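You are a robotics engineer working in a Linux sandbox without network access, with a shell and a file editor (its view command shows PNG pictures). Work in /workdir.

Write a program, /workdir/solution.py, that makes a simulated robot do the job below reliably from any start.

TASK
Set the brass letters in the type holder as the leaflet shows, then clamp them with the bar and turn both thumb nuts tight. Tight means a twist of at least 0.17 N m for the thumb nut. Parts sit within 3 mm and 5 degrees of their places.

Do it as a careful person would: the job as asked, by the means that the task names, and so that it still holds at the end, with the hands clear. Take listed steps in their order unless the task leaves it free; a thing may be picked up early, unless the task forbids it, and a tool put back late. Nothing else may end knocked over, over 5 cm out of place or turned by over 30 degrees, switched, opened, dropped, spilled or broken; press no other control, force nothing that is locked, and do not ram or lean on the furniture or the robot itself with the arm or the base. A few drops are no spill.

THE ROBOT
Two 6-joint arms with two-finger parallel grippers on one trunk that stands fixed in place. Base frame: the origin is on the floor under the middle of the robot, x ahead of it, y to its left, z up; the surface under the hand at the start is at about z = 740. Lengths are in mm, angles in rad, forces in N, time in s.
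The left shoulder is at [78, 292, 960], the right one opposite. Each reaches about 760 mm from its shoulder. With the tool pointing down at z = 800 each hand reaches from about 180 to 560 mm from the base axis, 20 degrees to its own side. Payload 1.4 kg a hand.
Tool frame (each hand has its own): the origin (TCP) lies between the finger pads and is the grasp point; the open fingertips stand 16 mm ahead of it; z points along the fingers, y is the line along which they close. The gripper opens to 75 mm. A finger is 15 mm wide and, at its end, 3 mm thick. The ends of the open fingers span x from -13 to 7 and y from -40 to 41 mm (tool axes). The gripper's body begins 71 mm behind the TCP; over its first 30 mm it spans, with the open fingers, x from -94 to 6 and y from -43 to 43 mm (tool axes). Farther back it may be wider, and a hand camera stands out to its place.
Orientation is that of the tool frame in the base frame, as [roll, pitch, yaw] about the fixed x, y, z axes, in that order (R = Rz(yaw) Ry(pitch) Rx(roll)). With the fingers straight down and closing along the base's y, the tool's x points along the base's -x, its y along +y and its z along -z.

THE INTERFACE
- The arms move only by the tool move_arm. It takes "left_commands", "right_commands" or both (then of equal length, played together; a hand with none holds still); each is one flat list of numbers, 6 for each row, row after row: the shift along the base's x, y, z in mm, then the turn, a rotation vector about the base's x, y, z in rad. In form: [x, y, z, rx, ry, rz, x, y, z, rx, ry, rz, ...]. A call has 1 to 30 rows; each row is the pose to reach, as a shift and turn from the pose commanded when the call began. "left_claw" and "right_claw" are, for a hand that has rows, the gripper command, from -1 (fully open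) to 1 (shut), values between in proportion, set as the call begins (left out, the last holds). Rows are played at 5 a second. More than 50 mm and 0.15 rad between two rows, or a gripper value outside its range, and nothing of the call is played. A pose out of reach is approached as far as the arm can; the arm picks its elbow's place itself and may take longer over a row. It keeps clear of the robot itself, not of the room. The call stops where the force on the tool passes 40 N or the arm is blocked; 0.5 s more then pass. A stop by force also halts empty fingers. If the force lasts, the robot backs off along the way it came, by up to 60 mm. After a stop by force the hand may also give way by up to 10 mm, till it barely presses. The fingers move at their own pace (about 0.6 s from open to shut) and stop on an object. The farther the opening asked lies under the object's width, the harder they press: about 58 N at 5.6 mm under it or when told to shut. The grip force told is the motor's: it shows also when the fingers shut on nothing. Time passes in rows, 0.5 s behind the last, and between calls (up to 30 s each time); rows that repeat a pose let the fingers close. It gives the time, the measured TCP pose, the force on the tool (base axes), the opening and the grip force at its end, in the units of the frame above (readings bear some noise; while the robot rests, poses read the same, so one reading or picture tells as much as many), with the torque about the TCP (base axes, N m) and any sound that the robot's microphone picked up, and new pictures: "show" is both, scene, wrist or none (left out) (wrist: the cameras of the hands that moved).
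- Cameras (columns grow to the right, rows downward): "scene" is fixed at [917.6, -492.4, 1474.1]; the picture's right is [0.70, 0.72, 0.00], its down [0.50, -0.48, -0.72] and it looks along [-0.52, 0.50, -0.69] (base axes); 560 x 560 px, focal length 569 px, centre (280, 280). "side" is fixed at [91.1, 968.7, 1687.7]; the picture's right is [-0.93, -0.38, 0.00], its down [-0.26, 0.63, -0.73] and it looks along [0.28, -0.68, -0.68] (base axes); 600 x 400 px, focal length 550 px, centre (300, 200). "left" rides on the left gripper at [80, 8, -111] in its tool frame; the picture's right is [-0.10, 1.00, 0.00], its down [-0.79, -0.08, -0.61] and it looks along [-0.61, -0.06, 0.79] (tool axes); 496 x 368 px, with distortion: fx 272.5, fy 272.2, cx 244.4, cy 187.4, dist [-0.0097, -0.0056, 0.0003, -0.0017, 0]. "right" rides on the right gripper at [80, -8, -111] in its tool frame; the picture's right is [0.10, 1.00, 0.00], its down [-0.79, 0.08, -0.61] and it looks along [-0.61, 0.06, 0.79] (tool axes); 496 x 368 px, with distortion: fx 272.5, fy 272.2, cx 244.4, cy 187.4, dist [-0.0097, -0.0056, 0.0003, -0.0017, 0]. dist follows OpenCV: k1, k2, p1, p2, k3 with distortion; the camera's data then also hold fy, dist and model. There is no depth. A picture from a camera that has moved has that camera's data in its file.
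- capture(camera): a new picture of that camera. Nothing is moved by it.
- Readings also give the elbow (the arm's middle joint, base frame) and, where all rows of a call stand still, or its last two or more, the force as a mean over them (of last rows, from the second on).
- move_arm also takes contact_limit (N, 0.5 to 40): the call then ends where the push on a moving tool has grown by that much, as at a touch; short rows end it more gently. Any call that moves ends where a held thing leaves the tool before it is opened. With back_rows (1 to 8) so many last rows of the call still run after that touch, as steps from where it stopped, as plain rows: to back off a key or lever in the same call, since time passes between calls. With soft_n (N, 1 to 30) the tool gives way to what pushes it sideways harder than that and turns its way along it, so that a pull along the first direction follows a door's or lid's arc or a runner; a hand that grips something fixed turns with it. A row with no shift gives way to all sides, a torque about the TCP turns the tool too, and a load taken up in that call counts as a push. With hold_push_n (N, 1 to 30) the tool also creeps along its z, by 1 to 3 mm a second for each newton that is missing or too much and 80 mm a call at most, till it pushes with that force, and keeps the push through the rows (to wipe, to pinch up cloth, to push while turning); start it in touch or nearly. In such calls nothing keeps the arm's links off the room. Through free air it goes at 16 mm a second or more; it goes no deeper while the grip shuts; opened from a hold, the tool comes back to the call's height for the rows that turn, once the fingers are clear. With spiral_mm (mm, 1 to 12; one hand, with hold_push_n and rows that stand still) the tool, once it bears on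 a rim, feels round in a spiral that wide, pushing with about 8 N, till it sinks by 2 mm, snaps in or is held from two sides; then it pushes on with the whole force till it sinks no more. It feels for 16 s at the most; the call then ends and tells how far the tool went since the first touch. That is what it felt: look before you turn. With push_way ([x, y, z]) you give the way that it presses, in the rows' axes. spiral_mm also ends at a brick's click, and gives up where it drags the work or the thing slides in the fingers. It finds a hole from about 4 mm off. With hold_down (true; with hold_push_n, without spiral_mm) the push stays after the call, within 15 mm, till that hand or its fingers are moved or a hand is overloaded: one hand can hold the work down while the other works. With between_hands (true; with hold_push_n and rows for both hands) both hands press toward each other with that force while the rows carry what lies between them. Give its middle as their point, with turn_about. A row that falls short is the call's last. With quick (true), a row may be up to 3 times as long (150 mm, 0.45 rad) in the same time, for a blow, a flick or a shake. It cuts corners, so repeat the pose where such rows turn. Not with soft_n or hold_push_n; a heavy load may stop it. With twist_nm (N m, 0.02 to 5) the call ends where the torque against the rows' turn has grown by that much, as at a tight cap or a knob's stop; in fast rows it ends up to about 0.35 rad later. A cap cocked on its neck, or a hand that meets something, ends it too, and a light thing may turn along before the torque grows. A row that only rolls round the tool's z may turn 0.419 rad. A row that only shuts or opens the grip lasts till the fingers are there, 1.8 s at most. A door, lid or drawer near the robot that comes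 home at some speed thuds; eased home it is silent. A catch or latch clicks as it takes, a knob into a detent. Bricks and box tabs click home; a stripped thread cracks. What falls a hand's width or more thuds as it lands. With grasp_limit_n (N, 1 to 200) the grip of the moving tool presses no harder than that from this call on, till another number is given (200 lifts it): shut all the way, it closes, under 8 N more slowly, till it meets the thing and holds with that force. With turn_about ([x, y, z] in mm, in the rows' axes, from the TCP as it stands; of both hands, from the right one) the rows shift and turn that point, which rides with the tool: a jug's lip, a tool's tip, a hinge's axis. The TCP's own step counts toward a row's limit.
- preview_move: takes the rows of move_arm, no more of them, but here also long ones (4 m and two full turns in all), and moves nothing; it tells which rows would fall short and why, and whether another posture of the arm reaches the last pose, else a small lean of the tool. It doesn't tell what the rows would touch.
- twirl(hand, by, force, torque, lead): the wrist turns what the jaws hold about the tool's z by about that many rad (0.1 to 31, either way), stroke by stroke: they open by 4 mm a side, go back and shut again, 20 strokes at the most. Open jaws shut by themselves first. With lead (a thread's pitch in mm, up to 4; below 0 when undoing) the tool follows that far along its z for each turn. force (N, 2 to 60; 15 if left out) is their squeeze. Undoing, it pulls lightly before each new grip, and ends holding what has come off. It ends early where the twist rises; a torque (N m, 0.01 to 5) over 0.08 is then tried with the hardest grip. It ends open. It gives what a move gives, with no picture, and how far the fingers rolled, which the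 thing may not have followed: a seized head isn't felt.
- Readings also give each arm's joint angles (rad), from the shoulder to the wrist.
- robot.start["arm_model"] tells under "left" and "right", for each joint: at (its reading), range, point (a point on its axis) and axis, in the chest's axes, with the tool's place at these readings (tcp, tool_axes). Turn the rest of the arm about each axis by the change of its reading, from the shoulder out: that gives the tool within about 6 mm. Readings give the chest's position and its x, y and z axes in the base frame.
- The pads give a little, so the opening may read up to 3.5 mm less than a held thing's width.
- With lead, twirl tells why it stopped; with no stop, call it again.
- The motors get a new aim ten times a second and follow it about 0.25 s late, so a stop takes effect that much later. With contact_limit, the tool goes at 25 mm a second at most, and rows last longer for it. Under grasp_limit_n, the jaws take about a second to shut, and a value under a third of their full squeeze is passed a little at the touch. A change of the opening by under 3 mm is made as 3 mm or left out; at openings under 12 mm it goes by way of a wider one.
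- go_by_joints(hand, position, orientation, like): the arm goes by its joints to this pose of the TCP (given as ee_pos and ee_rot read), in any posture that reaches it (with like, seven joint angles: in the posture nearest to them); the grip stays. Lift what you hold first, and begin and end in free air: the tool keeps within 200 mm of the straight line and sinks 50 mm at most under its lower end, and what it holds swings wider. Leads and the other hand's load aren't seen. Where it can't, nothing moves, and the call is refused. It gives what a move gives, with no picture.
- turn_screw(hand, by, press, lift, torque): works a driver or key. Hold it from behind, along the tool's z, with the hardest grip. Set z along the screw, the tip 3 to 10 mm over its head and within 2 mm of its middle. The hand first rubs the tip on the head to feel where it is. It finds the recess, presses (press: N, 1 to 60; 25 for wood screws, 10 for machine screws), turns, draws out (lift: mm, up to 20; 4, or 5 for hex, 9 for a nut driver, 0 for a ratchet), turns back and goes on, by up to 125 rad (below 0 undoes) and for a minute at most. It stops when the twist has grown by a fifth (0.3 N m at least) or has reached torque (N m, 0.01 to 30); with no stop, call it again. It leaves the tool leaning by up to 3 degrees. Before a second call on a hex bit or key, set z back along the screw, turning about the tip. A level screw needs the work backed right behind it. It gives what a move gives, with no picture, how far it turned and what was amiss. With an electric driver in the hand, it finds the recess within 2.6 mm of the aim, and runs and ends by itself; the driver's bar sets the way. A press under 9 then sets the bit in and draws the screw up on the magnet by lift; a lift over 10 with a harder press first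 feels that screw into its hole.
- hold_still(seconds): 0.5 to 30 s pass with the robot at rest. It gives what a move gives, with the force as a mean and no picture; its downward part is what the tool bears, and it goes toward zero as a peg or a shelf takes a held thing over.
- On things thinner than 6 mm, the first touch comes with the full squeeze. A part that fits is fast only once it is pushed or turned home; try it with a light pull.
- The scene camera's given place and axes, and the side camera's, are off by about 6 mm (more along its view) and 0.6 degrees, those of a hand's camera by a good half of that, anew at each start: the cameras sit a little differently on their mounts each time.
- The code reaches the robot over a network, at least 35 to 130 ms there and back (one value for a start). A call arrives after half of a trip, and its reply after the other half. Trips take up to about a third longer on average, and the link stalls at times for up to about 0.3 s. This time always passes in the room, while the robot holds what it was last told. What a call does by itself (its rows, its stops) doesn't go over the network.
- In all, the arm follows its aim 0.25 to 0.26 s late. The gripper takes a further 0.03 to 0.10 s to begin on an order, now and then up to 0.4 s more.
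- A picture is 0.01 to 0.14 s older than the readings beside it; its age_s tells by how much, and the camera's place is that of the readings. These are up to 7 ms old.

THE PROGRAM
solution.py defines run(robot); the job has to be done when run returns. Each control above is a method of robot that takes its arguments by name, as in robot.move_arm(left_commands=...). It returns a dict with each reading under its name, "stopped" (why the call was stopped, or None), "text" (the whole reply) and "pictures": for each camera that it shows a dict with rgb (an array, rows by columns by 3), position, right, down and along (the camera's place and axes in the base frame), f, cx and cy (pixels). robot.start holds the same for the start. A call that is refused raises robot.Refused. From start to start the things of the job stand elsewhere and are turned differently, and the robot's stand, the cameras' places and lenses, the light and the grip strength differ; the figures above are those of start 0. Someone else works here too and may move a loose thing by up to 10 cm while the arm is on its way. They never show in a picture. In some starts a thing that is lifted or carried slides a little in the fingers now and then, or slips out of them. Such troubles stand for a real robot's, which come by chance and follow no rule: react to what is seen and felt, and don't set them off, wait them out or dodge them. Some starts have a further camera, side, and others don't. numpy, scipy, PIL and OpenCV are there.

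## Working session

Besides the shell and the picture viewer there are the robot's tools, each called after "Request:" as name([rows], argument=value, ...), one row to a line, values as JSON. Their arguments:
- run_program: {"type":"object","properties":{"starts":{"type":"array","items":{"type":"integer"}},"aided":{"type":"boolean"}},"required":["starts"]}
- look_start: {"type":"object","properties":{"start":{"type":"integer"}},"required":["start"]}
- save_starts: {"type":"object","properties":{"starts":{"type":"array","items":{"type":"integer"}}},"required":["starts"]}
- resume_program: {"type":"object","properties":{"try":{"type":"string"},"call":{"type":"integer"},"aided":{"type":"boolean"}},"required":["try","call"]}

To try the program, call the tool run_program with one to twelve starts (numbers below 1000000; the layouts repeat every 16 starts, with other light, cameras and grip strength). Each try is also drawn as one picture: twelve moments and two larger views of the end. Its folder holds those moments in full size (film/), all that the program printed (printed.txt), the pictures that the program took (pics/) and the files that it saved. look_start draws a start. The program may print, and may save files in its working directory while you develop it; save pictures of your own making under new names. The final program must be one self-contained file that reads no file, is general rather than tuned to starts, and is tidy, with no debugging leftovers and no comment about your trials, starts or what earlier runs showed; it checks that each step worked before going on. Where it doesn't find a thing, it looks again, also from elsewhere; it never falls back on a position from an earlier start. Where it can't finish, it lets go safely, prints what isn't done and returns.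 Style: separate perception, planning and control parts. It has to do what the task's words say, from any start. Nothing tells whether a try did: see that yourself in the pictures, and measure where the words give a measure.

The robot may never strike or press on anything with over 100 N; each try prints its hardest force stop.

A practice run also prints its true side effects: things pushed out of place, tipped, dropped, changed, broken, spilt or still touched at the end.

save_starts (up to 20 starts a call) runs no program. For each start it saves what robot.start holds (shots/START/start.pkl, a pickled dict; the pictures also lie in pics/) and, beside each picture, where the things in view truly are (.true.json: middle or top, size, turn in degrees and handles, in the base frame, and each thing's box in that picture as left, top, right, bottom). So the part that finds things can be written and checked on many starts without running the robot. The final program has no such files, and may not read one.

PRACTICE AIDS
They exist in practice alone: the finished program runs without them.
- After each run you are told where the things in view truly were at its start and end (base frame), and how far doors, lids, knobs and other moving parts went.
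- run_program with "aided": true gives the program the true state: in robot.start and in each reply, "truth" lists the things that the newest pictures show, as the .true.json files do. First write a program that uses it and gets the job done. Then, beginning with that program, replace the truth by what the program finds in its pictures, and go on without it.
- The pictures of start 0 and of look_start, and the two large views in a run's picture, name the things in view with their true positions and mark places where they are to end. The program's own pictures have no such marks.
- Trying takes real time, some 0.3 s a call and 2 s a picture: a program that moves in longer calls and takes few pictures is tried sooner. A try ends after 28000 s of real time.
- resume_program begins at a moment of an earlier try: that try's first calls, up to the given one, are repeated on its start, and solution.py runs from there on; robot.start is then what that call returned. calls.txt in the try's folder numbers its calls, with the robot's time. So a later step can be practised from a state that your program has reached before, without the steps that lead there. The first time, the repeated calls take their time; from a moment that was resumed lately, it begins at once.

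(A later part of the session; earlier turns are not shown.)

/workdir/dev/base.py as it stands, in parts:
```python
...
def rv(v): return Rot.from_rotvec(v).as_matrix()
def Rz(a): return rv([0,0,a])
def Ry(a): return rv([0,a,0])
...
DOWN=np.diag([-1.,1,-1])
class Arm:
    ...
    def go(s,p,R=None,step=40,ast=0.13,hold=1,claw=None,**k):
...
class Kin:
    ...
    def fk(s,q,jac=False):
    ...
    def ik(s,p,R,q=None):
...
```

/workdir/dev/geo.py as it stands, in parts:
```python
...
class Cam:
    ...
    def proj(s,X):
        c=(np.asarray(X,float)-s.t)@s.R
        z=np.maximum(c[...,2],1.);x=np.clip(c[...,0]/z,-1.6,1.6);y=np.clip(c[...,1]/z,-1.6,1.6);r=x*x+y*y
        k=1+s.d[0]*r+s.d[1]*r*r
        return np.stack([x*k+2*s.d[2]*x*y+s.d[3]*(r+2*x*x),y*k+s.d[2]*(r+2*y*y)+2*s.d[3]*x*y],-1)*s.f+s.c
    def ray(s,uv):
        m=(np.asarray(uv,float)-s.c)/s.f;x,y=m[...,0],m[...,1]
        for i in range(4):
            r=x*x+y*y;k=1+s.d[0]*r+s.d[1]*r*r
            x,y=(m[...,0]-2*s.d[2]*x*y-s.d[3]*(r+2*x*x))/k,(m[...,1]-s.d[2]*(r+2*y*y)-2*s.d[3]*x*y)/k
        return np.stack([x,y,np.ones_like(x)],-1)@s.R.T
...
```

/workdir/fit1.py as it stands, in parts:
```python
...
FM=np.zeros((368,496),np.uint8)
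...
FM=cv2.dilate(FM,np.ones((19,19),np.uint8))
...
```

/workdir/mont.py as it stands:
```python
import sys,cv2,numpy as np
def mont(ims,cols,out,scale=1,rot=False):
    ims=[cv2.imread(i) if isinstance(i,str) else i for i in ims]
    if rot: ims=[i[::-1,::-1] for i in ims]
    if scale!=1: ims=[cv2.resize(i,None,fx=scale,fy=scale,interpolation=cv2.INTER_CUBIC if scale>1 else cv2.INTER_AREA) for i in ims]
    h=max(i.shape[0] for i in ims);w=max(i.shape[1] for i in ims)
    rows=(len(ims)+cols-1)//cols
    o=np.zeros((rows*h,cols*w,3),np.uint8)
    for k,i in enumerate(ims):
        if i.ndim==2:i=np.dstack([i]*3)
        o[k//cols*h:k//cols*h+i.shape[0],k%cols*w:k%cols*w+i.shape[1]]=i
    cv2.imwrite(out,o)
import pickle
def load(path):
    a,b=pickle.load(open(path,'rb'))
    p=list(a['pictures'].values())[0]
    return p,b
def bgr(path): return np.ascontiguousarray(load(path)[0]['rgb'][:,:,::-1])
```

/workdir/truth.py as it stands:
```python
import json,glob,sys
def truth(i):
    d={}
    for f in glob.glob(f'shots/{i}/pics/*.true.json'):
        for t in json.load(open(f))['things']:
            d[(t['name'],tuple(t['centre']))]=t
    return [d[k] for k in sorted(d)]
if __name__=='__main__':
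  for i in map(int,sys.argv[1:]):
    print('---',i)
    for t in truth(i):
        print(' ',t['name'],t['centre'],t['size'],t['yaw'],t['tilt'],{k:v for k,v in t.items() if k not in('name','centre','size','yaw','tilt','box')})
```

Request:
run_program(starts=[4])

```text
start 4: the program ran to its end; ended at 41 s after 49 calls; force stops 0; side effects: none; picture: runs/011_start4/film.png
truly, at the start (base frame, mm): type holder middle [530.0, -5.0, 758.0], turned -90.0 degrees; letter o block middle [544.0, 435.0, 750.0], turned 157.0 degrees; letter r block middle [597.0, 263.0, 763.0], turned -131.0 degrees; letter r block middle [597.0, -220.0, 763.0], turned -90.0 degrees; letter a block middle [597.0, 311.0, 763.0], turned 134.0 degrees; letter v block middle [402.0, -220.0, 763.0], turned -90.0 degrees; letter e block middle [535.0, 257.0, 763.0], turned 37.0 degrees; letter l block middle [439.0, 254.0, 763.0], turned 87.0 degrees; letter a block middle [480.0, 279.0, 763.0], turned -44.0 degrees; letter t block middle [467.0, -220.0, 763.0], turned -90.0 degrees; letter e block middle [560.0, 357.0, 763.0], turned 11.0 degrees; letter l block middle [327.0, 202.0, 755.0], turned 43.0 degrees; letter i block middle [419.0, 140.0, 750.0], turned 173.0 degrees; letter e block middle [367.0, 296.0, 763.0], turned -165.0 degrees; letter r block middle [548.0, -459.0, 755.0], turned -126.0 degrees; clamp bar middle [500.0, -370.0, 760.0], turned 0.0 degrees
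truly, at the end (base frame, mm): type holder middle [530.0, -5.0, 758.0], turned -90.0 degrees; letter o block middle [544.0, 435.0, 750.0], turned 157.0 degrees; letter r block middle [597.0, 263.0, 763.0], turned -131.0 degrees; letter r block middle [597.0, -220.0, 763.0], turned -90.0 degrees; letter a block middle [597.0, 311.0, 763.0], turned 134.0 degrees; letter v block middle [402.0, -220.0, 763.0], turned -90.0 degrees; letter e block middle [535.0, 257.0, 763.0], turned 37.0 degrees; letter l block middle [439.0, 254.0, 763.0], turned 87.0 degrees; letter a block middle [480.0, 279.0, 763.0], turned -44.0 degrees; letter t block middle [467.0, -220.0, 763.0], turned -90.0 degrees; letter e block middle [560.0, 357.0, 763.0], turned 11.0 degrees; letter l block middle [327.0, 202.0, 755.0], turned 43.0 degrees; letter i block middle [419.0, 140.0, 750.0], turned 173.0 degrees; letter e block middle [367.0, 296.0, 763.0], turned -165.0 degrees; letter r block middle [548.0, -459.0, 755.0], turned -126.0 degrees; clamp bar middle [500.0, -370.0, 760.0], turned 0.0 degrees
 15, 16, 17, 18, 19, 20 (row 8: the arm would meet the robot's body; short by 8.0 mm and 0.0 rad; no clear posture reaches the last pose from here; it does with the tool turned by [-0.454, 0.262, 0.0] rad about the base axes)
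(180, -250, -20, 90) right hand would fall short: row 8, 9, 10, 11, 12, 13, 14, 15, 16, 17, 18, 19, 20 (row 8: the arm would meet the robot's body; short by 8.0 mm and 0.0 rad; no clear posture reaches the last pose from here)
2.5363965034484863
770 [363.8, -56.3, 780.2] [0.2, 0.8, 0.7] [0.0, 0.04, 0.0] [ 3.133  0.016 -2.622]
764 [363.5, -56.4, 774.3] [-0.4, -0.5, 0.9] [-0.02, 0.05, -0.01] [ 3.133  0.014 -2.622]
758 [363.3, -56.4, 767.8] [1.4, 1.0, 1.5] [-0.01, 0.05, 0.0] [ 3.133  0.014 -2.622]
752 [363.8, -56.0, 762.6] [-0.2, 0.3, 1.1] [-0.01, 0.02, 0.0] [ 3.133  0.014 -2.622]
746 [363.9, -55.9, 756.5] [0.1, 0.4, 2.7] [0.0, 0.02, -0.04] [ 3.133  0.014 -2.62 ]
740 [363.8, -55.9, 756.3] [0.5, -0.3, 6.2] [-0.01, 0.07, -0.07] [ 3.133  0.014 -2.62 ]
734 [363.8, -56.0, 756.1] [-0.5, -0.7, 9.7] [0.01, 0.03, 0.0] [ 3.133  0.014 -2.62 ]
728 [363.6, -55.9, 755.6] [-0.6, -1.4, 11.6] [-0.03, 0.08, -0.02] [ 3.133  0.014 -2.62 ]
722 [363.7, -56.1, 755.3] [-2.0, -2.8, 14.4] [0.02, 0.06, 0.01] [ 3.133  0.014 -2.622]
716 [363.5, -56.0, 755.1] [-3.1, -2.2, 17.2] [-0.03, 0.05, 0.03] [ 3.133  0.012 -2.62 ]
710 [363.7, -56.0, 754.8] [-3.6, -2.4, 20.3] [-0.01, 0.11, -0.01] [ 3.134  0.009 -2.62 ]
716 [363.9, -56.2, 755.1] [-3.0, -1.6, 18.0] [0.03, 0.02, 0.01] [ 3.134  0.009 -2.622]
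726 [364.1, -56.2, 755.5] [-0.9, 0.4, 14.2] [-0.01, 0.0, -0.01] [ 3.134  0.009 -2.622]
736 [363.9, -55.9, 755.9] [-0.3, -0.6, 9.6] [0.03, 0.02, -0.01] [ 3.134  0.01  -2.62 ]
746 [363.8, -55.8, 756.5] [1.4, 0.9, 6.2] [-0.01, 0.06, 0.03] [ 3.133  0.01  -2.62 ]
756 [363.7, -55.9, 757.0] [2.4, 1.2, 2.0] [0.05, 0.03, -0.01] [ 3.134  0.01  -2.62 ]
dy 3 [363.6, -55.6, 756.3] [-0.2, -1.1, 7.3] [0.01, 0.05, 0.03]
dy 7 [363.6, -55.6, 756.1] [-2.5, -2.4, 6.2] [0.04, 0.01, 0.02]
dy 11 [363.2, -54.7, 756.0] [-3.4, -2.1, 5.3] [0.03, 0.04, 0.0]
dy 15 [363.1, -54.3, 756.1] [-2.0, -3.8, 6.9] [0.03, 0.04, 0.02]
dy 19 [363.2, -54.0, 756.4] [-2.1, -4.7, 6.5] [-0.02, 0.04, 0.01]
dy 23 [363.1, -53.6, 756.4] [-1.6, -4.3, 5.6] [-0.01, 0.03, 0.04]
dy 27 [362.9, -53.0, 756.2] [-1.4, -6.1, 5.6] [-0.03, 0.01, 0.06]
dy 31 [362.7, -52.6, 756.3] [-1.2, -6.2, 6.0] [0.0, -0.02, 0.0]
dy 35 [362.7, -52.1, 756.2] [-1.1, -7.0, 6.2] [0.06, -0.05, 0.01]
dy 39 [362.7, -51.6, 756.4] [-1.7, -7.2, 5.7] [0.0, 0.0, -0.01]
```

View /workdir/pics/m.png

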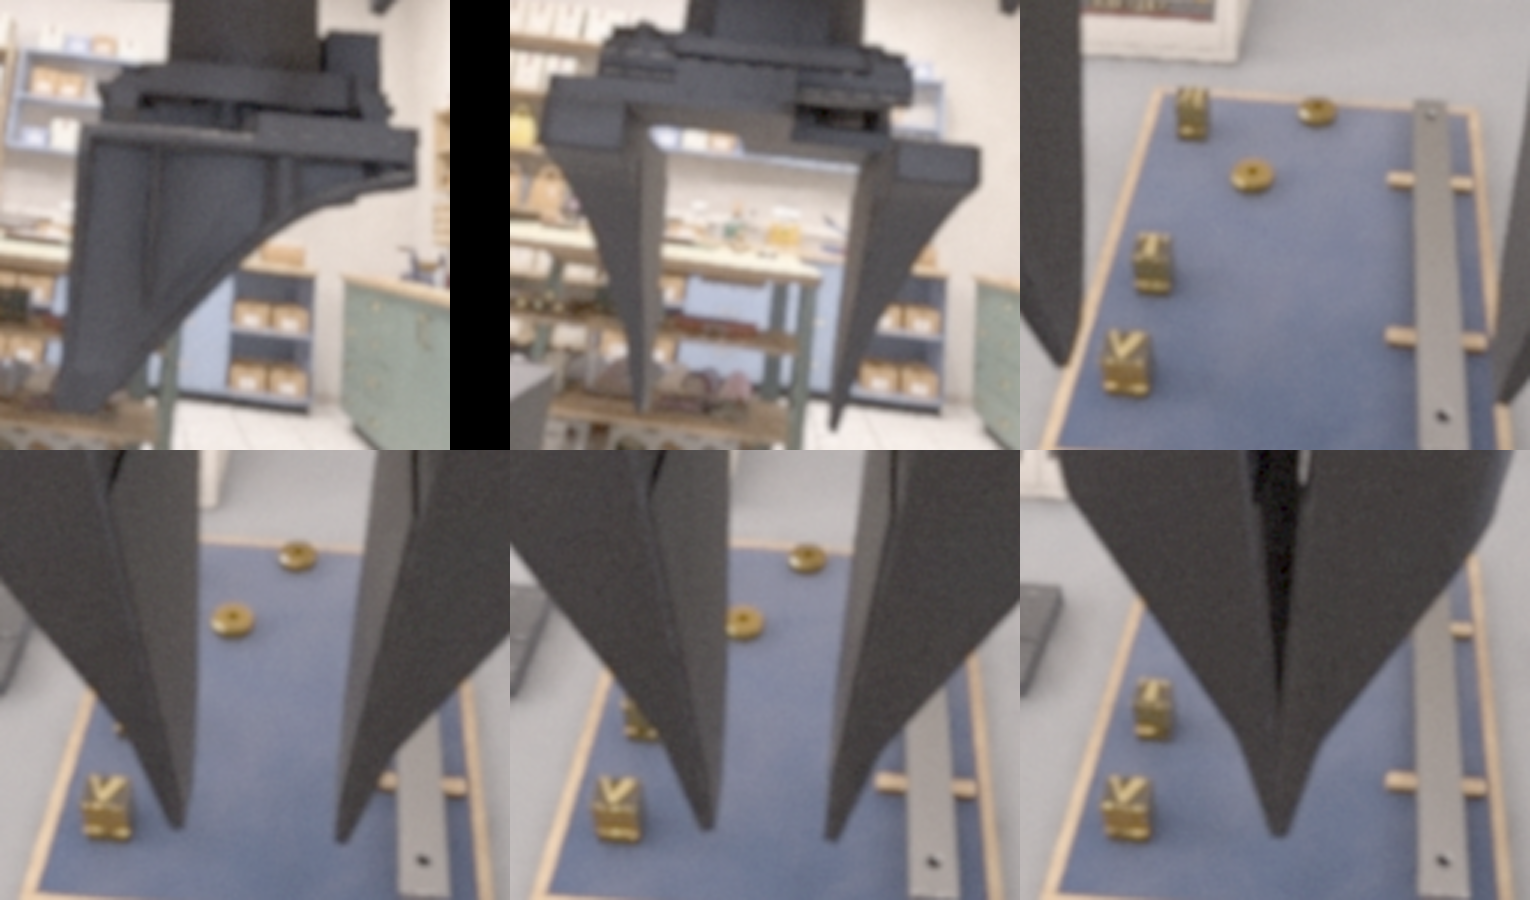

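```bash
cd /workdir; head -19 runs/011_start4/printed.txt | sed -E 's/(row [0-9]+), [0-9, ]+/\1.. /' | cut -c1-200; python - <<'E'
import sys;sys.path.insert(0,'dev')
from geo import *
from mont import load
np.set_printoptions(precision=2,suppress=True,linewidth=190)
s=pickle.load(open('shots/4/start.pkl','rb'))
print(s.keys());print(s['arm_model']['right'])
for i in range(6):print(load(f'runs/010_start4/R{i}.pkl')[1]['right_opening'],end=' ')
E
```

```text
dict_keys(['stopped', 'text', 'every row is in reach', 'pictures'])
(250, -130, 0, 30) every row is in reach
(250, -300, 0, 0) right hand would fall short: row 20 (row 20: the arm would meet the robot's body; short by 4.0 mm and 0.0 rad; no clear posture reaches the last pose from here; it does with the tool
(230, -300, 0, 0) right hand would fall short: row 20 (row 20: the arm would meet the robot's body; short by 4.0 mm and 0.0 rad; no clear posture reaches the last pose from here; it does with the tool
(200, -300, 0, 0) right hand would fall short: row 4.. (row 4: the arm would meet the robot's body; short by 4.0 mm and 0.0 rad; no clear posture reaches the last pose from here; it does with the tool
(200, -100, 0, 0) right hand would fall short: row 20 (row 20: the arm would meet the robot's body; short by 4.0 mm and 0.0 rad; no clear posture reaches the last pose from here; it does with the tool
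(230, -100, 0, 0) right hand would fall short: row 20 (row 20: the arm would meet the robot's body; short by 4.0 mm and 0.0 rad; no clear posture reaches the last pose from here; it does with the tool
(200, -450, 0, 0) every row is in reach
(200, -550, 0, 0) every row is in reach
(200, -100, 0, 90) right hand would fall short: row 8.. (row 8: the arm would meet the robot's body; short by 6.0 mm and 0.0 rad; no clear posture reaches the last pose from here; it does with the too
(180, -100, 0, 90) right hand would fall short: row 8.. (row 8: the arm would meet the robot's body; short by 6.0 mm and 0.0 rad; no clear posture reaches the last pose from here)
(160, -100, 0, 90) right hand would fall short: row 8.. (row 8: the arm would meet the robot's body; short by 6.0 mm and 0.0 rad; no clear posture reaches the last pose from here)
(180, -300, 0, 90) right hand would fall short: row 2.. (row 2: the arm would meet the robot's body; short by 4.0 mm and 0.0 rad; no clear posture reaches the last pose from here)
(180, -300, 0, -90) right hand would fall short: row 2.. (row 2: the arm would meet the robot's body; short by 9.0 mm and 0.0 rad; no clear posture reaches the last pose from here)
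(180, -300, -20, 90) right hand would fall short: row 3.. (row 3: the arm would meet the robot's body; short by 11.0 mm and 0.0 rad; no clear posture reaches the last pose from here)
(180, -300, -20, 0) right hand would fall short: row 9.. (row 9: the arm would meet the robot's body; short by 10.0 mm and 0.0 rad; another posture of the arm reaches the last pose)
(180, -300, -30, 60) right hand would fall short: row 8.. (row 8: the arm would meet the robot's body; short by 8.0 mm and 0.0 rad; no clear posture reaches the last pose from here; it does with the t
(180, -250, -20, 90) right hand would fall short: row 8.. (row 8: the arm would meet the robot's body; short by 8.0 mm and 0.0 rad; no clear posture reaches the last pose from here)
2.5363965034484863
dict_keys(['stopped', 'text', 'clock', 'left_ee_pos', 'left_ee_rot', 'left_force', 'left_ft_torque', 'left_opening', 'left_grip_force', 'left_joint angles', 'left_elbow', 'right_ee_pos', 'right_ee_rot', 'right_force', 'right_ft_torque', 'right_opening', 'right_grip_force', 'right_joint angles', 'right_elbow', 'chest position', 'chest axes', 'pictures', 'arm_model'])
{'at': [-0.44872, 0.12252, 0.0, 1.78495, 1.24634, 1.57411, -0.43895], 'range': [[-2.58309, 3.01942], [-1.53589, 2.05949], [0.0, 0.0], [0.03491, 3.05433], [-1.53589, 1.53589], [0.03491, 3.10669], [-2.05949, 2.05949]], 'point': [[60.0, -300.0, -40.9], [78.0, -308.7, 0.0], [78.0, -308.7, 0.0], [107.1, -322.7, 262.0], [333.3, -431.6, 237.7], [368.1, -448.3, 163.2], [332.1, -431.1, 128.4]], 'axis': [[0.0, 0.0, 1.0], [0.4338, 0.901, 0.0], [0.0, 0.0, 0.0], [0.4338, 0.901, 0.0], [0.4338, 0.901, 0.0], [-0.901, 0.4337, 0.0123], [-0.0125, 0.0024, -0.9999]], 'slides': [False, False, False, False, False, False, False], 'tcp': [286.4, -430.4, -2.0], 'tool_axes': [[-0.9999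, 0.0097, 0.0125], [0.0098, 1.0, 0.0023], [-0.0125, 0.0024, -0.9999]]}
75.0 56.0 38.1 26.0 19.0 0.0 
```

```bash
cd /workdir
python - <<'E'
from mont import *
g=lambda i:(255*(i/255.)**.7).astype(np.uint8)
mont([g(cv2.imread(f'shots/{i}/pics/000_scene.png')) for i in(1,3,13,4,9,12)],3,'pics/m.png',0.9)
E
```

```text
(no output)
```

View /workdir/pics/m.png

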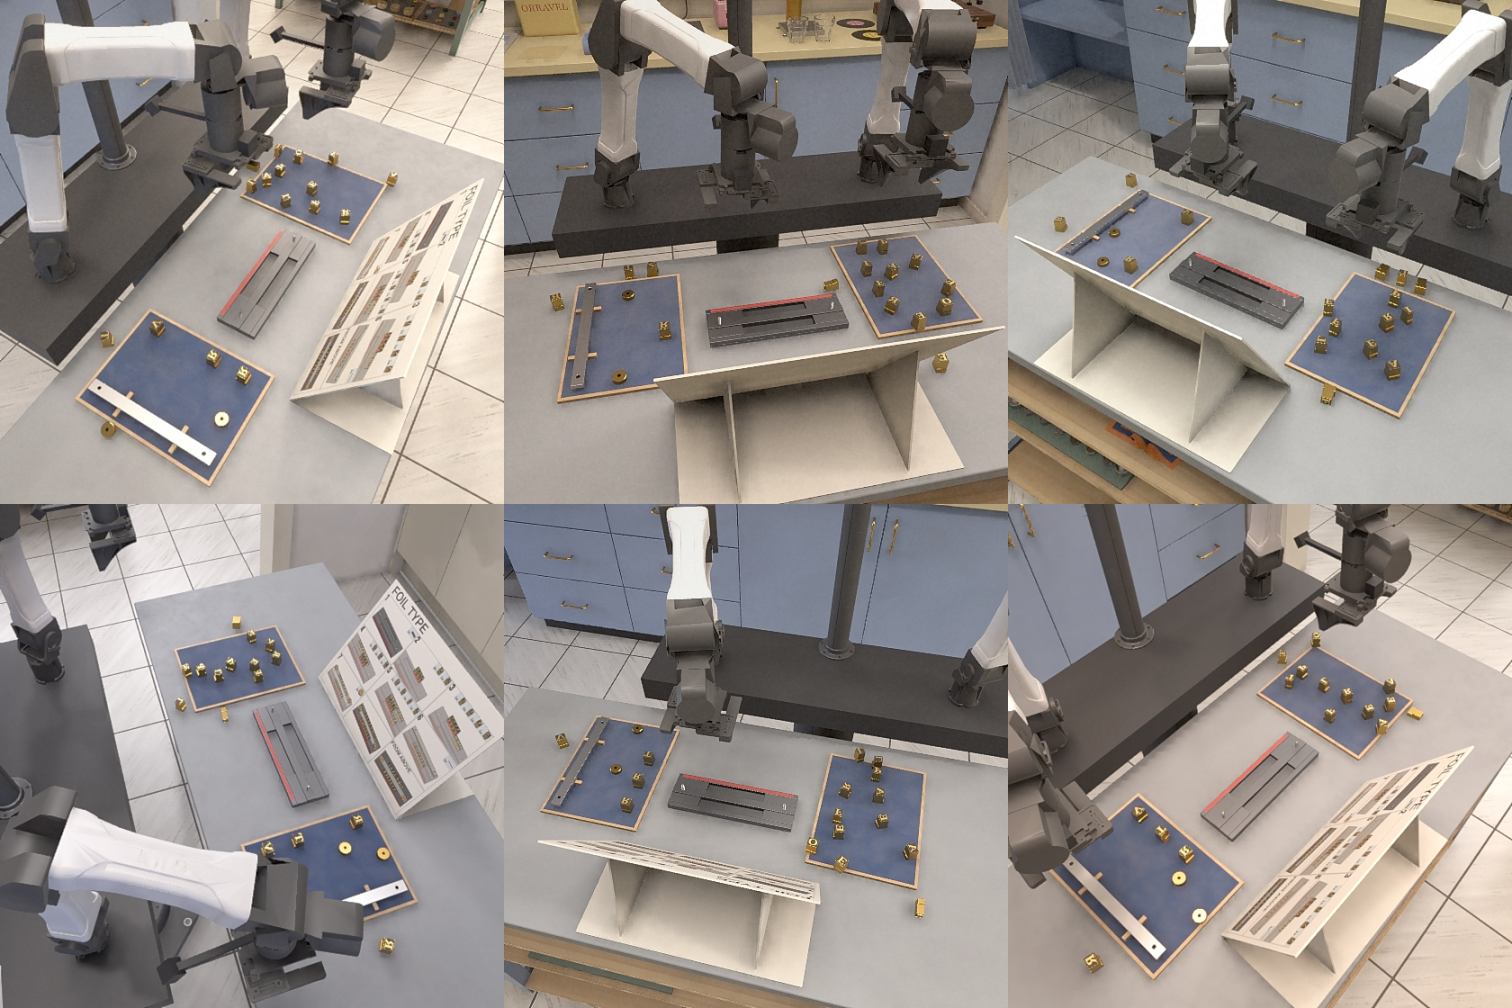

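```bash
cd /workdir; python - <<'E'
import sys;sys.path.insert(0,'dev')
from geo import *
from mont import *
np.set_printoptions(precision=1,suppress=True,linewidth=190)
C={i:Cam(pickle.load(open(f'shots/{i}/start.pkl','rb'))['pictures']['scene']) for i in(1,3,13,9,12,4)}
def tri(obs):
    A=np.zeros((3,3));b=np.zeros(3)
    for i,uv in obs:
        d=C[i].ray(np.array(uv)/.9);d/=np.linalg.norm(d);M=np.eye(3)-np.outer(d,d);A+=M;b+=M@C[i].t
    return np.linalg.solve(A,b)
print(tri([(3,(46,222)),(1,(48,338)),(9,(138,172))]),tri([(3,(45,252)),(1,(57,363)),(9,(142,195))]))
print(tri([(3,(436,185)),(12,(318,85)),(4,(92,125))]))
E
cat > solution.py <<'E'
import sys; sys.path.insert(0,'/workdir/dev')
from base import *
import re,time
def run(robot):
    T=lambda pit,yaw=0:Rz(np.radians(yaw))@Ry(-np.radians(pit))@DOWN
    L,R=Arm(robot,'left'),Arm(robot,'right');K=Kin(robot.start,'right')
    L.go([300,300,980],DOWN);R.go([330,-300,930],DOWN)
    rng=np.random.default_rng(0);out=[]
    while len(out)<700:
        p=np.array([rng.uniform(160,260),rng.uniform(-480,-80),rng.uniform(750,850)])
        a=rng.uniform(0,6.3);Q=rv(np.array([np.cos(a),np.sin(a),0])*rng.uniform(0,.7))@T(0,rng.uniform(-150,150))
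        p0=p+[130,0,30]
        q,e=K.ik(p0,Q)
        if e>1:continue
        q,e=K.ik(p,Q,q)
        if e>1:continue
        w=Rot.from_matrix(Q@R.R.T).as_rotvec()
        rows=[np.r_[p0+(p-p0)*t-R.p,w] for t in np.linspace(0,1,27)]
        r=robot.preview_move(right_commands=[float(v) for r in rows for v in r])
        out.append((p0,p,Q,r['text']))
    pickle.dump((robot.start['arm_model'],out),open('pv.pkl','wb'))
E
```

```text
[ 181.5 -418.9  882. ] [ 181.1 -430.7  807.3]
[175.6 411.1 873.5]
```

Request:
run_program(starts=[3])

```text
start 3: the program ran to its end; ended at 67 s after 702 calls; force stops 0; side effects: none; picture: runs/012_start3/film.png
truly, at the start (base frame, mm): type holder middle [380.0, -5.0, 758.0], turned -90.0 degrees; letter o block middle [421.0, 327.0, 763.0], turned 94.0 degrees; letter r block middle [398.0, 227.0, 763.0], turned 38.0 degrees; letter r block middle [256.0, -435.0, 755.0], turned 105.0 degrees; letter a block middle [279.0, 332.0, 763.0], turned -130.0 degrees; letter v block middle [190.0, -242.0, 755.0], turned -13.0 degrees; letter e block middle [542.0, 258.0, 755.0], turned 81.0 degrees; letter l block middle [209.0, 233.0, 763.0], turned -2.0 degrees; letter a block middle [301.0, 267.0, 763.0], turned -64.0 degrees; letter t block middle [192.0, -292.0, 755.0], turned -87.0 degrees; letter e block middle [371.0, 362.0, 763.0], turned 26.0 degrees; letter l block middle [282.0, 217.0, 763.0], turned -89.0 degrees; letter i block middle [307.0, 130.0, 750.0], turned 4.0 degrees; letter e block middle [448.0, 260.0, 763.0], turned 102.0 degrees; letter r block middle [382.0, -220.0, 763.0], turned -90.0 degrees; clamp bar middle [350.0, -370.0, 760.0], turned 0.0 degrees
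truly, at the end (base frame, mm): type holder middle [380.0, -5.0, 758.0], turned -90.0 degrees; letter o block middle [421.0, 327.0, 763.0], turned 94.0 degrees; letter r block middle [398.0, 227.0, 763.0], turned 38.0 degrees; letter r block middle [256.0, -435.0, 755.0], turned 105.0 degrees; letter a block middle [279.0, 332.0, 763.0], turned -130.0 degrees; letter v block middle [190.0, -242.0, 755.0], turned -13.0 degrees; letter e block middle [542.0, 258.0, 755.0], turned 81.0 degrees; letter l block middle [209.0, 233.0, 763.0], turned -2.0 degrees; letter a block middle [301.0, 267.0, 763.0], turned -64.0 degrees; letter t block middle [192.0, -292.0, 755.0], turned -87.0 degrees; letter e block middle [371.0, 362.0, 763.0], turned 26.0 degrees; letter l block middle [282.0, 217.0, 763.0], turned -89.0 degrees; letter i block middle [307.0, 130.0, 750.0], turned 4.0 degrees; letter e block middle [448.0, 260.0, 763.0], turned 102.0 degrees; letter r block middle [382.0, -220.0, 763.0], turned -90.0 degrees; clamp bar middle [350.0, -370.0, 760.0], turned 0.0 degrees
```

```bash
cd /workdir; cat > t7.py <<'E'
import sys,re;sys.path.insert(0,'dev')
from geo import *
np.set_printoptions(precision=1,suppress=True,linewidth=190)
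am,out=pickle.load(open('runs/012_start3/pv.pkl','rb'))
s=pickle.load(open('shots/3/start.pkl','rb'));K=Kin(s,'right')
import collections
print(collections.Counter(re.sub(r'[\d.]+','N',re.search(r'\(row \d+: ([^;]*)',o[3]).group(1)) if 'short' in o[3] else 'ok' for o in out))
D=[]
for p0,p,Q,t in out:
    m=re.search(r'\(row (\d+): ([^;]*); short by ([\d.]+)',t)
    if not m:D.append((p,Q,0));continue
    k=int(m.group(1))-1
    if k==0 or 'body' not in m.group(2):continue
    d=(p-p0);D.append((p0+d*k/26-d/np.linalg.norm(d)*min(5,float(m.group(3))),Q,1))
P=np.array([d[0] for d in D]);Q=np.array([d[1] for d in D]);hit=np.array([d[2] for d in D])==1
print(len(D),hit.sum())
def box(X,lo,hi):
    d=np.maximum(lo-X,X-hi);return np.linalg.norm(np.maximum(d,0),axis=-1)+np.minimum(d.max(-1),0)
def grid(x,y,z):return np.array(np.meshgrid(x,y,z)).reshape(3,-1).T
def seg(a,b,n=8):return np.linspace(a,b,n)
parts=dict(
 fin=np.vstack([seg([x0,s*y0,16],[x1,s*y1,-71],12) for s in(1,-1) for x0,y0,x1,y1 in[(7,40,6,62),(-7,40,-94,62)]]),
 body=grid(np.linspace(-94,6,6),np.linspace(-43,43,5),[-71,-101]),
 cam=seg([87,-8,-120],[-44,0,-135],14),
 motor=seg([-44,0,-100],[-44,0,-190],8))
lo=np.array([-100,-420,807]);hi=np.array([180,420,880])
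d={k:box(P[:,None]+np.einsum('nij,kj->nki',Q,v),lo,hi).min(1) for k,v in parts.items()}
cb=P+Q@np.array([87,-8,-120]);d['cambase']=np.hypot(cb[:,0]-60,cb[:,1]+300)
A=np.array(list(d.values())).T;print(list(d))
print('free min',np.percentile(A[~hit],[0,2,5],axis=0))
thr=np.percentile(A[~hit],0,axis=0);w=np.argmin(A-thr,1)
for j,k in enumerate(d):
    x=A[hit&(w==j),j]
    if len(x):print(k,len(x),np.percentile(x,[0,10,50,90,100]))
E
python t7.py
```

```text
Counter({"the arm would meet the robot's body": 374, 'ok': 326})
699 373
['fin', 'body', 'cam', 'motor', 'cambase']
free min [[-18.3 -14.3  -6.2  10.8  58.3]
 [-15.7  -6.5   0.1  47.7  82. ]
 [-12.6   0.9   3.5  56.5  92.6]]
fin 296 [-23.1 -18.8 -16.   -9.   13.3]
body 18 [-26.6 -16.4  -7.3   2.2   7.7]
cam 38 [-12.8  -8.2  -4.1  -0.8   4.4]
motor 4 [1.3 1.4 2.8 4.2 4.3]
cambase 17 [56.9 58.5 66.3 78.3 81.1]
```

```bash
cd /workdir; cat >> t7.py <<'E'
from scipy.optimize import minimize
def model(x):
    lo=np.array([-100,-x[3],x[2]]);hi=np.array([x[0],x[3],x[1]])
    pr=dict(parts);pr['fin']=np.vstack([seg([x0,s*y0,16],[x1,s*y1,-71],12) for s in(1,-1) for x0,y0,x1,y1 in[(7,40,6,x[8]),(-7,40,-x[9],x[8])]])
    d=[box(P[:,None]+np.einsum('nij,kj->nki',Q,v),lo,hi).min(1)-m for (k,v),m in zip(pr.items(),[0,x[4],x[5],x[6]])]
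    d.append(np.hypot(cb[:,0]-60,cb[:,1]+300)-x[7])
    return np.array(d)
def cost(x):
    d=model(x).min(0);return np.sum(np.log1p((np.where(hit,d,np.minimum(d,0))/2)**2))
r=minimize(cost,[165,865,815,410,0,10,20,65,55,90],method='Powell');print(r.x,r.fun)
d=model(r.x);print(np.percentile(d.min(0)[hit],[0,5,25,50,75,95,100]),np.percentile(d.min(0)[~hit],[0,2,5]),np.bincount(d.argmin(0)[hit]))
for i in np.nonzero(hit&(d.min(0)>6))[0]:print(P[i],Q[i][:,2]*100,Q[i][:,0]*100,d[:,i])
E
python t7.py | tail -n +11
```

```text
cambase 17 [56.9 58.5 66.3 78.3 81.1]
[163.  862.1 790.  440.8 -12.3  13.4  24.8  61.   63.5  90.8] 287.6479956375979
[-9.  -3.9 -1.4  0.1  1.6  6.3 20.1] [-4.2 -1.7  1.3] [314   2  37   2  18]
[ 260.2 -245.4  865. ] [ 62.1 -12.5 -77.4] [-74.  -41.8 -52.7] [45.7 66.8 39.3 98.8  7.5]
[ 250.3 -252.7  818.1] [  7.1   9.5 -99.3] [25.6 96.  11. ] [  6.9  34.2  94.6  60.6 169.8]
[ 208.2 -350.8  852. ] [ -9.6 -57.9 -81. ] [-97.9  20.1  -2.8] [29.7 70.4 75.9 96.7 18. ]
[ 219.  -468.9  771.6] [-11.3 -34.  -93.4] [ 36.   86.2 -35.8] [  7.3  31.3  60.7  38.5 141.7]
[ 237.9 -166.7  823.3] [-29.6  55.8 -77.5] [51.1 77.8 36.5] [  8.4  26.   91.5  60.2 225. ]
[ 223.  -328.3  850.5] [  -0.3    0.2 -100. ] [-99.6   9.4   0.3] [ 48.9  89.9  95.3 111.6  20.1]
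[ 244.6 -314.2  836.7] [ 34.4  51.  -78.9] [-82.   57.3   1.3] [23.2 45.1 52.  73.9 13.9]
[ 240.6 -182.2  810.8] [-26.5  41.4 -87.1] [41.1 86.6 28.7] [  7.9  32.6  95.9  64.3 220.7]
[ 243.6 -362.5  845.3] [ 37.   18.3 -91.1] [-77.5  60.1 -19.4] [27.2 53.8 59.4 88.8 16.8]
[ 235.7 -422.6  773.8] [  1.    4.7 -99.9] [38.8 92.1  4.7] [  9.5  31.4  61.5  36.9 144.9]
[ 217.8 -268.1  820. ] [ 13.6  -9.9 -98.6] [-97.4  16.9 -15.1] [32.8 55.8 50.3 80.3 14. ]
[ 205.6 -199.3  805.8] [ 34.  -19.1 -92.1] [-93.6 -16.3 -31.2] [ 7.1 21.2 15.6 45.4 43.5]
[ 215.2 -284.9  848. ] [  1.7  23.4 -97.2] [-85.8  50.2  10.6] [20.  64.5 96.7 93.3 17.1]
[ 198.  -242.4  804.5] [-15.1  44.9 -88.1] [-98.9  -6.3  13.7] [25.9 51.7 42.8 71.8  9.5]
[ 234.6 -445.6  805.5] [  7.6   2.1 -99.7] [59.4 80.2  6.2] [ 11.1  29.4  77.8  44.7 162.2]
[ 284.1 -120.8  848.5] [ 36.8  22.3 -90.3] [ 74.4 -65.2  14.2] [  6.9  32.   95.8  62.5 208.1]
[ 254.8 -310.3  850.7] [ 37.2 -14.3 -91.7] [-91.9 -19.3 -34.2] [ 63.2  81.5  57.1 109.8  12.4]
[ 221.9 -274.3  773. ] [-48.8 -22.9 -84.2] [ 42.4 -90.6   0.1] [  7.6  33.2  95.6  64.2 203.4]
[ 252.3 -469.1  820.8] [ 57.3 -17.9 -80. ] [64.2 70.5 30.1] [ 20.1  20.6  47.1  23.9 132.1]
```

```bash
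cd /workdir
df -h /workdir | tail -1; du -sh runs; find / -name "*.ttf" -o -name "*.otf" 2>/dev/null | head; cat runs/010_start4/pics/$(ls runs/010_start4/pics | grep json | grep -v true | tail -1); ls runs/010_start4/pics | head -5
cat > t8.py <<'E'
import sys;sys.path.insert(0,'dev')
from geo import *
from mont import *
from truth import truth
from fit1 import FM
g,W=pickle.load(open('fit3.pkl','rb'))
rows={}
for st in(1,10,4):
    D=pickle.load(open(f'runs/007_start{st}/data.pkl','rb'))[1]
    for v in W:
        if v['st']!=st or v['inl']<40:continue
        c=Cam(D[v['i']]['pic'],v['R'],v['t'])
        for t in truth(st):
            if not t['name'].startswith('letter') or t['tilt']:continue
            p=np.array(t['centre'],float);p[2]=779 if p[2]>760 else 771
            d=c.t-p;L=np.linalg.norm(d)
            if L>240 or d[2]/L<.7:continue
            u,w=np.meshgrid(np.linspace(20,-20,120),np.linspace(20,-20,120))
            X=p+np.stack([w,u,0*u],-1)@Rz(np.radians(t['yaw']+90)).T
            uv=c.proj(X).astype(np.float32);k=uv[30:90:10,30:90:10].reshape(-1,2).astype(int)
            if k.min()<0 or k[:,0].max()>495 or k[:,1].max()>367 or FM[k[:,1],k[:,0]].any():continue
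            rows.setdefault(t['name'].split()[1],[]).append((L/d[2]*L,cv2.remap(c.pic['rgb'][:,:,::-1].copy(),uv[...,0],uv[...,1],cv2.INTER_CUBIC)))
ims=[]
for k,r in rows.items():
    r.sort(key=lambda x:x[0]);print(k,len(r));r=[x[1] for x in r[:12]];ims+=r+[r[0]*0]*(12-len(r))
mont(ims,12,'pics/m.png')
E
python t8.py
```

```text
/dev/vda        252G  1.8G   80G   3% /
312M	runs
{"position": [308.1, -221.5, 965.4], "right": [-0.9954, -0.01, -0.0951], "down": [-0.0843, -0.3771, 0.9223], "along": [-0.0452, 0.9261, 0.3746], "f": 272.5, "cx": 244.4, "cy": 187.4, "fy": 272.2, "dist": [-0.0097, -0.0056, 0.0003, -0.0017, 0], "model": "radial", "age_s": 0.085}000_left.json
000_left.png
000_right.json
000_right.png
000_scene.json
e 21
l 13
o 3
i 1
a 14
v 12
r 11
t 5
```

View /workdir/pics/m.png

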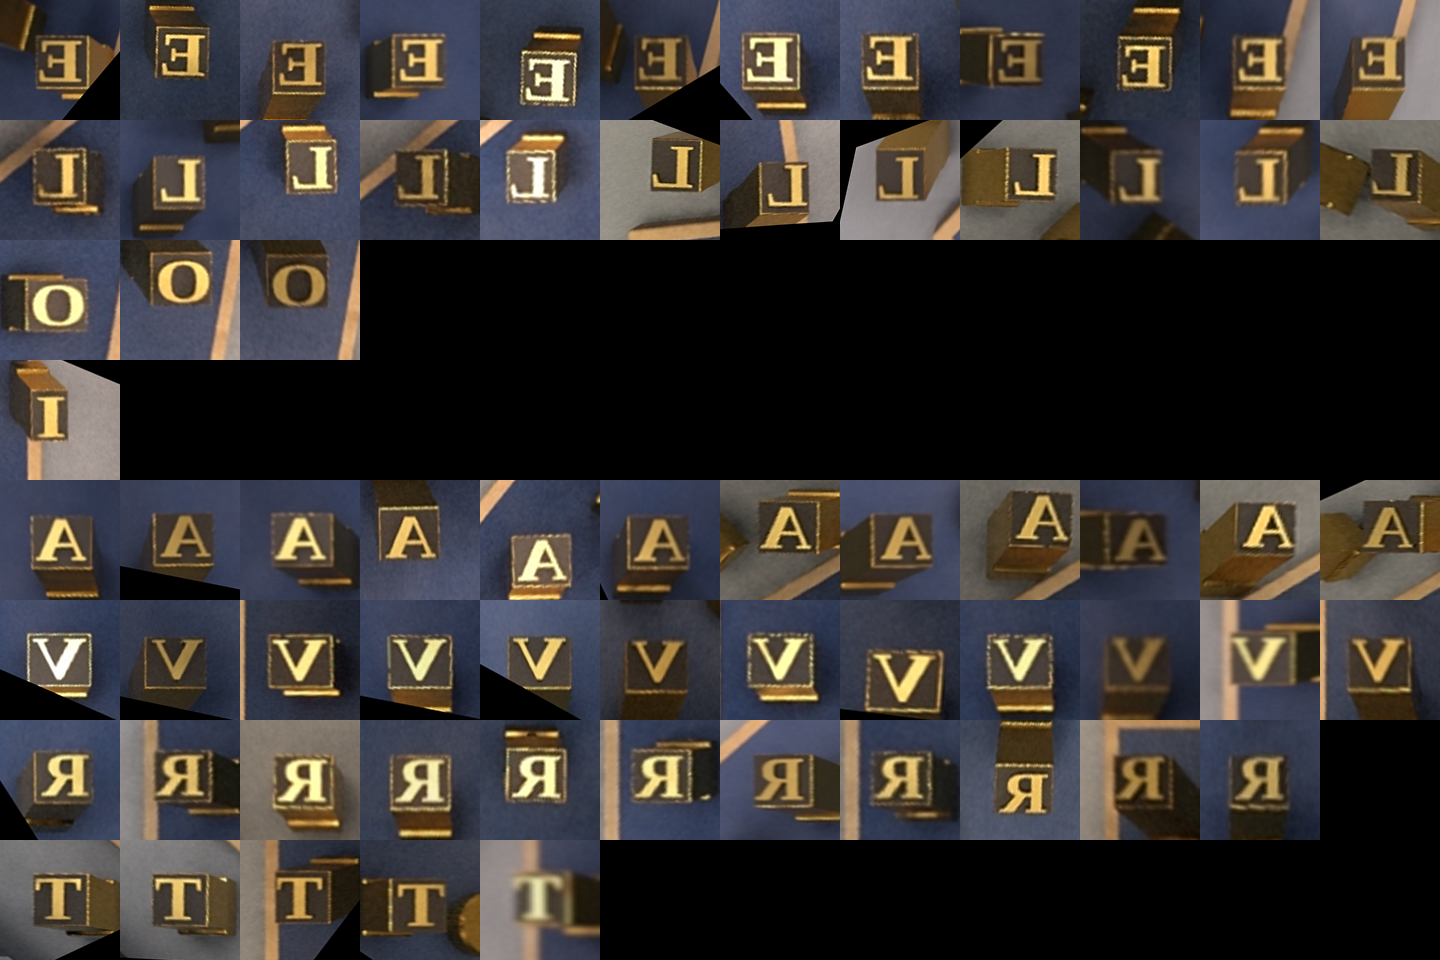

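```bash
cd /workdir; python - <<'E'
import sys;sys.path.insert(0,'dev')
from geo import *
np.set_printoptions(precision=2,suppress=True,linewidth=190)
for st,side in((4,'right'),(9,'left')):
    s=pickle.load(open(f'shots/{st}/start.pkl','rb'));K=Kin(s,side)
    for q in([0,0,0,0,0,0],[0,0,np.pi/2,0,np.pi/2,0]):
        p,R,J,P=K.fk(np.array(q),True);print(q,p,R.round(3).ravel());print(np.c_[P,J[3:].T])
print(np.array([pickle.load(open(f'shots/{i}/start.pkl','rb'))['chest position'] for i in range(16)]).std(0))
for side in('left','right'):
  M=[]
  for i in range(16):
    s=pickle.load(open(f'shots/{i}/start.pkl','rb'));c=Cam(s['pictures'][side]);R=Rot.from_euler('xyz',s[side+'_ee_rot']).as_matrix()
    M.append(np.r_[R.T@(c.t-s[side+'_ee_pos']),np.degrees(Rot.from_matrix(R.T@c.R).as_euler('xyz')),c.f,c.c,s[side+'_ee_pos']])
  print(np.mean(M,0),np.std(M,0))
E
```

```text
[0, 0, 0, 0, 0, 0] [  64.11 -133.95 1542.91] [ 1. -0.  0. -0. -0.  1. -0. -1. -0.]
[[  59.98 -300.22  919.      0.      0.      1.  ]
 [  79.97 -300.26  959.9     0.      1.      0.  ]
 [  80.   -300.25 1223.88    0.      1.     -0.  ]
 [  20.   -300.22 1468.86    0.      1.     -0.  ]
 [ -19.5  -300.16 1542.89    1.     -0.     -0.  ]
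 [  19.98 -264.89 1542.88    0.      1.     -0.  ]]
[0, 0, 1.5707963267948966, 0, 1.5707963267948966, 0] [ 565.25 -300.42 1239.84] [-0.  0.  1.  0.  1. -0. -1.  0. -0.]
[[  59.98 -300.22  919.      0.      0.      1.  ]
 [  79.97 -300.26  959.9     0.      1.      0.  ]
 [  80.   -300.25 1223.88    0.      1.     -0.  ]
 [ 324.99 -300.34 1283.88    0.      1.     -0.  ]
 [ 399.01 -300.32 1323.39   -0.     -0.     -1.  ]
 [ 434.29 -300.34 1283.92    1.     -0.     -0.  ]]
[0, 0, 0, 0, 0, 0] [  64.18  133.53 1542.94] [ 1. -0. -0. -0.  0. -1.  0.  1.  0.]
[[  60.22  299.88  919.1     0.      0.     -1.  ]
 [  80.2   299.9   960.      0.      1.      0.  ]
 [  80.21  299.79 1224.05    0.      1.      0.  ]
 [  20.27  299.87 1469.      0.      1.     -0.  ]
 [ -19.25  299.9  1542.95   -1.      0.      0.  ]
 [  20.19  264.54 1542.9     0.      1.     -0.  ]]
[0, 0, 1.5707963267948966, 0, 1.5707963267948966, 0] [ 565.45  299.64 1240.01] [ 0.  0.  1.  0.  1. -0. -1.  0.  0.]
[[  60.22  299.88  919.1     0.      0.     -1.  ]
 [  80.2   299.9   960.      0.      1.      0.  ]
 [  80.21  299.79 1224.05    0.      1.      0.  ]
 [ 325.16  299.74 1284.      0.      1.      0.  ]
 [ 399.12  299.73 1323.52    0.     -0.      1.  ]
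 [ 434.46  299.66 1284.06   -1.      0.     -0.  ]]
[0.13 0.08 0.09]
[  80.36    7.49 -111.24  -37.76    0.02   95.6   272.5   272.2   243.9   186.9   307.74  246.71  978.63] [  1.27   1.1    0.4    0.05   0.06   0.06   0.     0.     0.     0.    29.99 112.79  18.91]
[  80.49   -7.91 -112.13  -37.73    0.01   84.42  272.5   272.2   243.9   186.9   294.37 -270.51  974.55] [  0.51   0.44   0.29   0.05   0.06   0.08   0.     0.     0.     0.    26.06 161.5   21.99]
```

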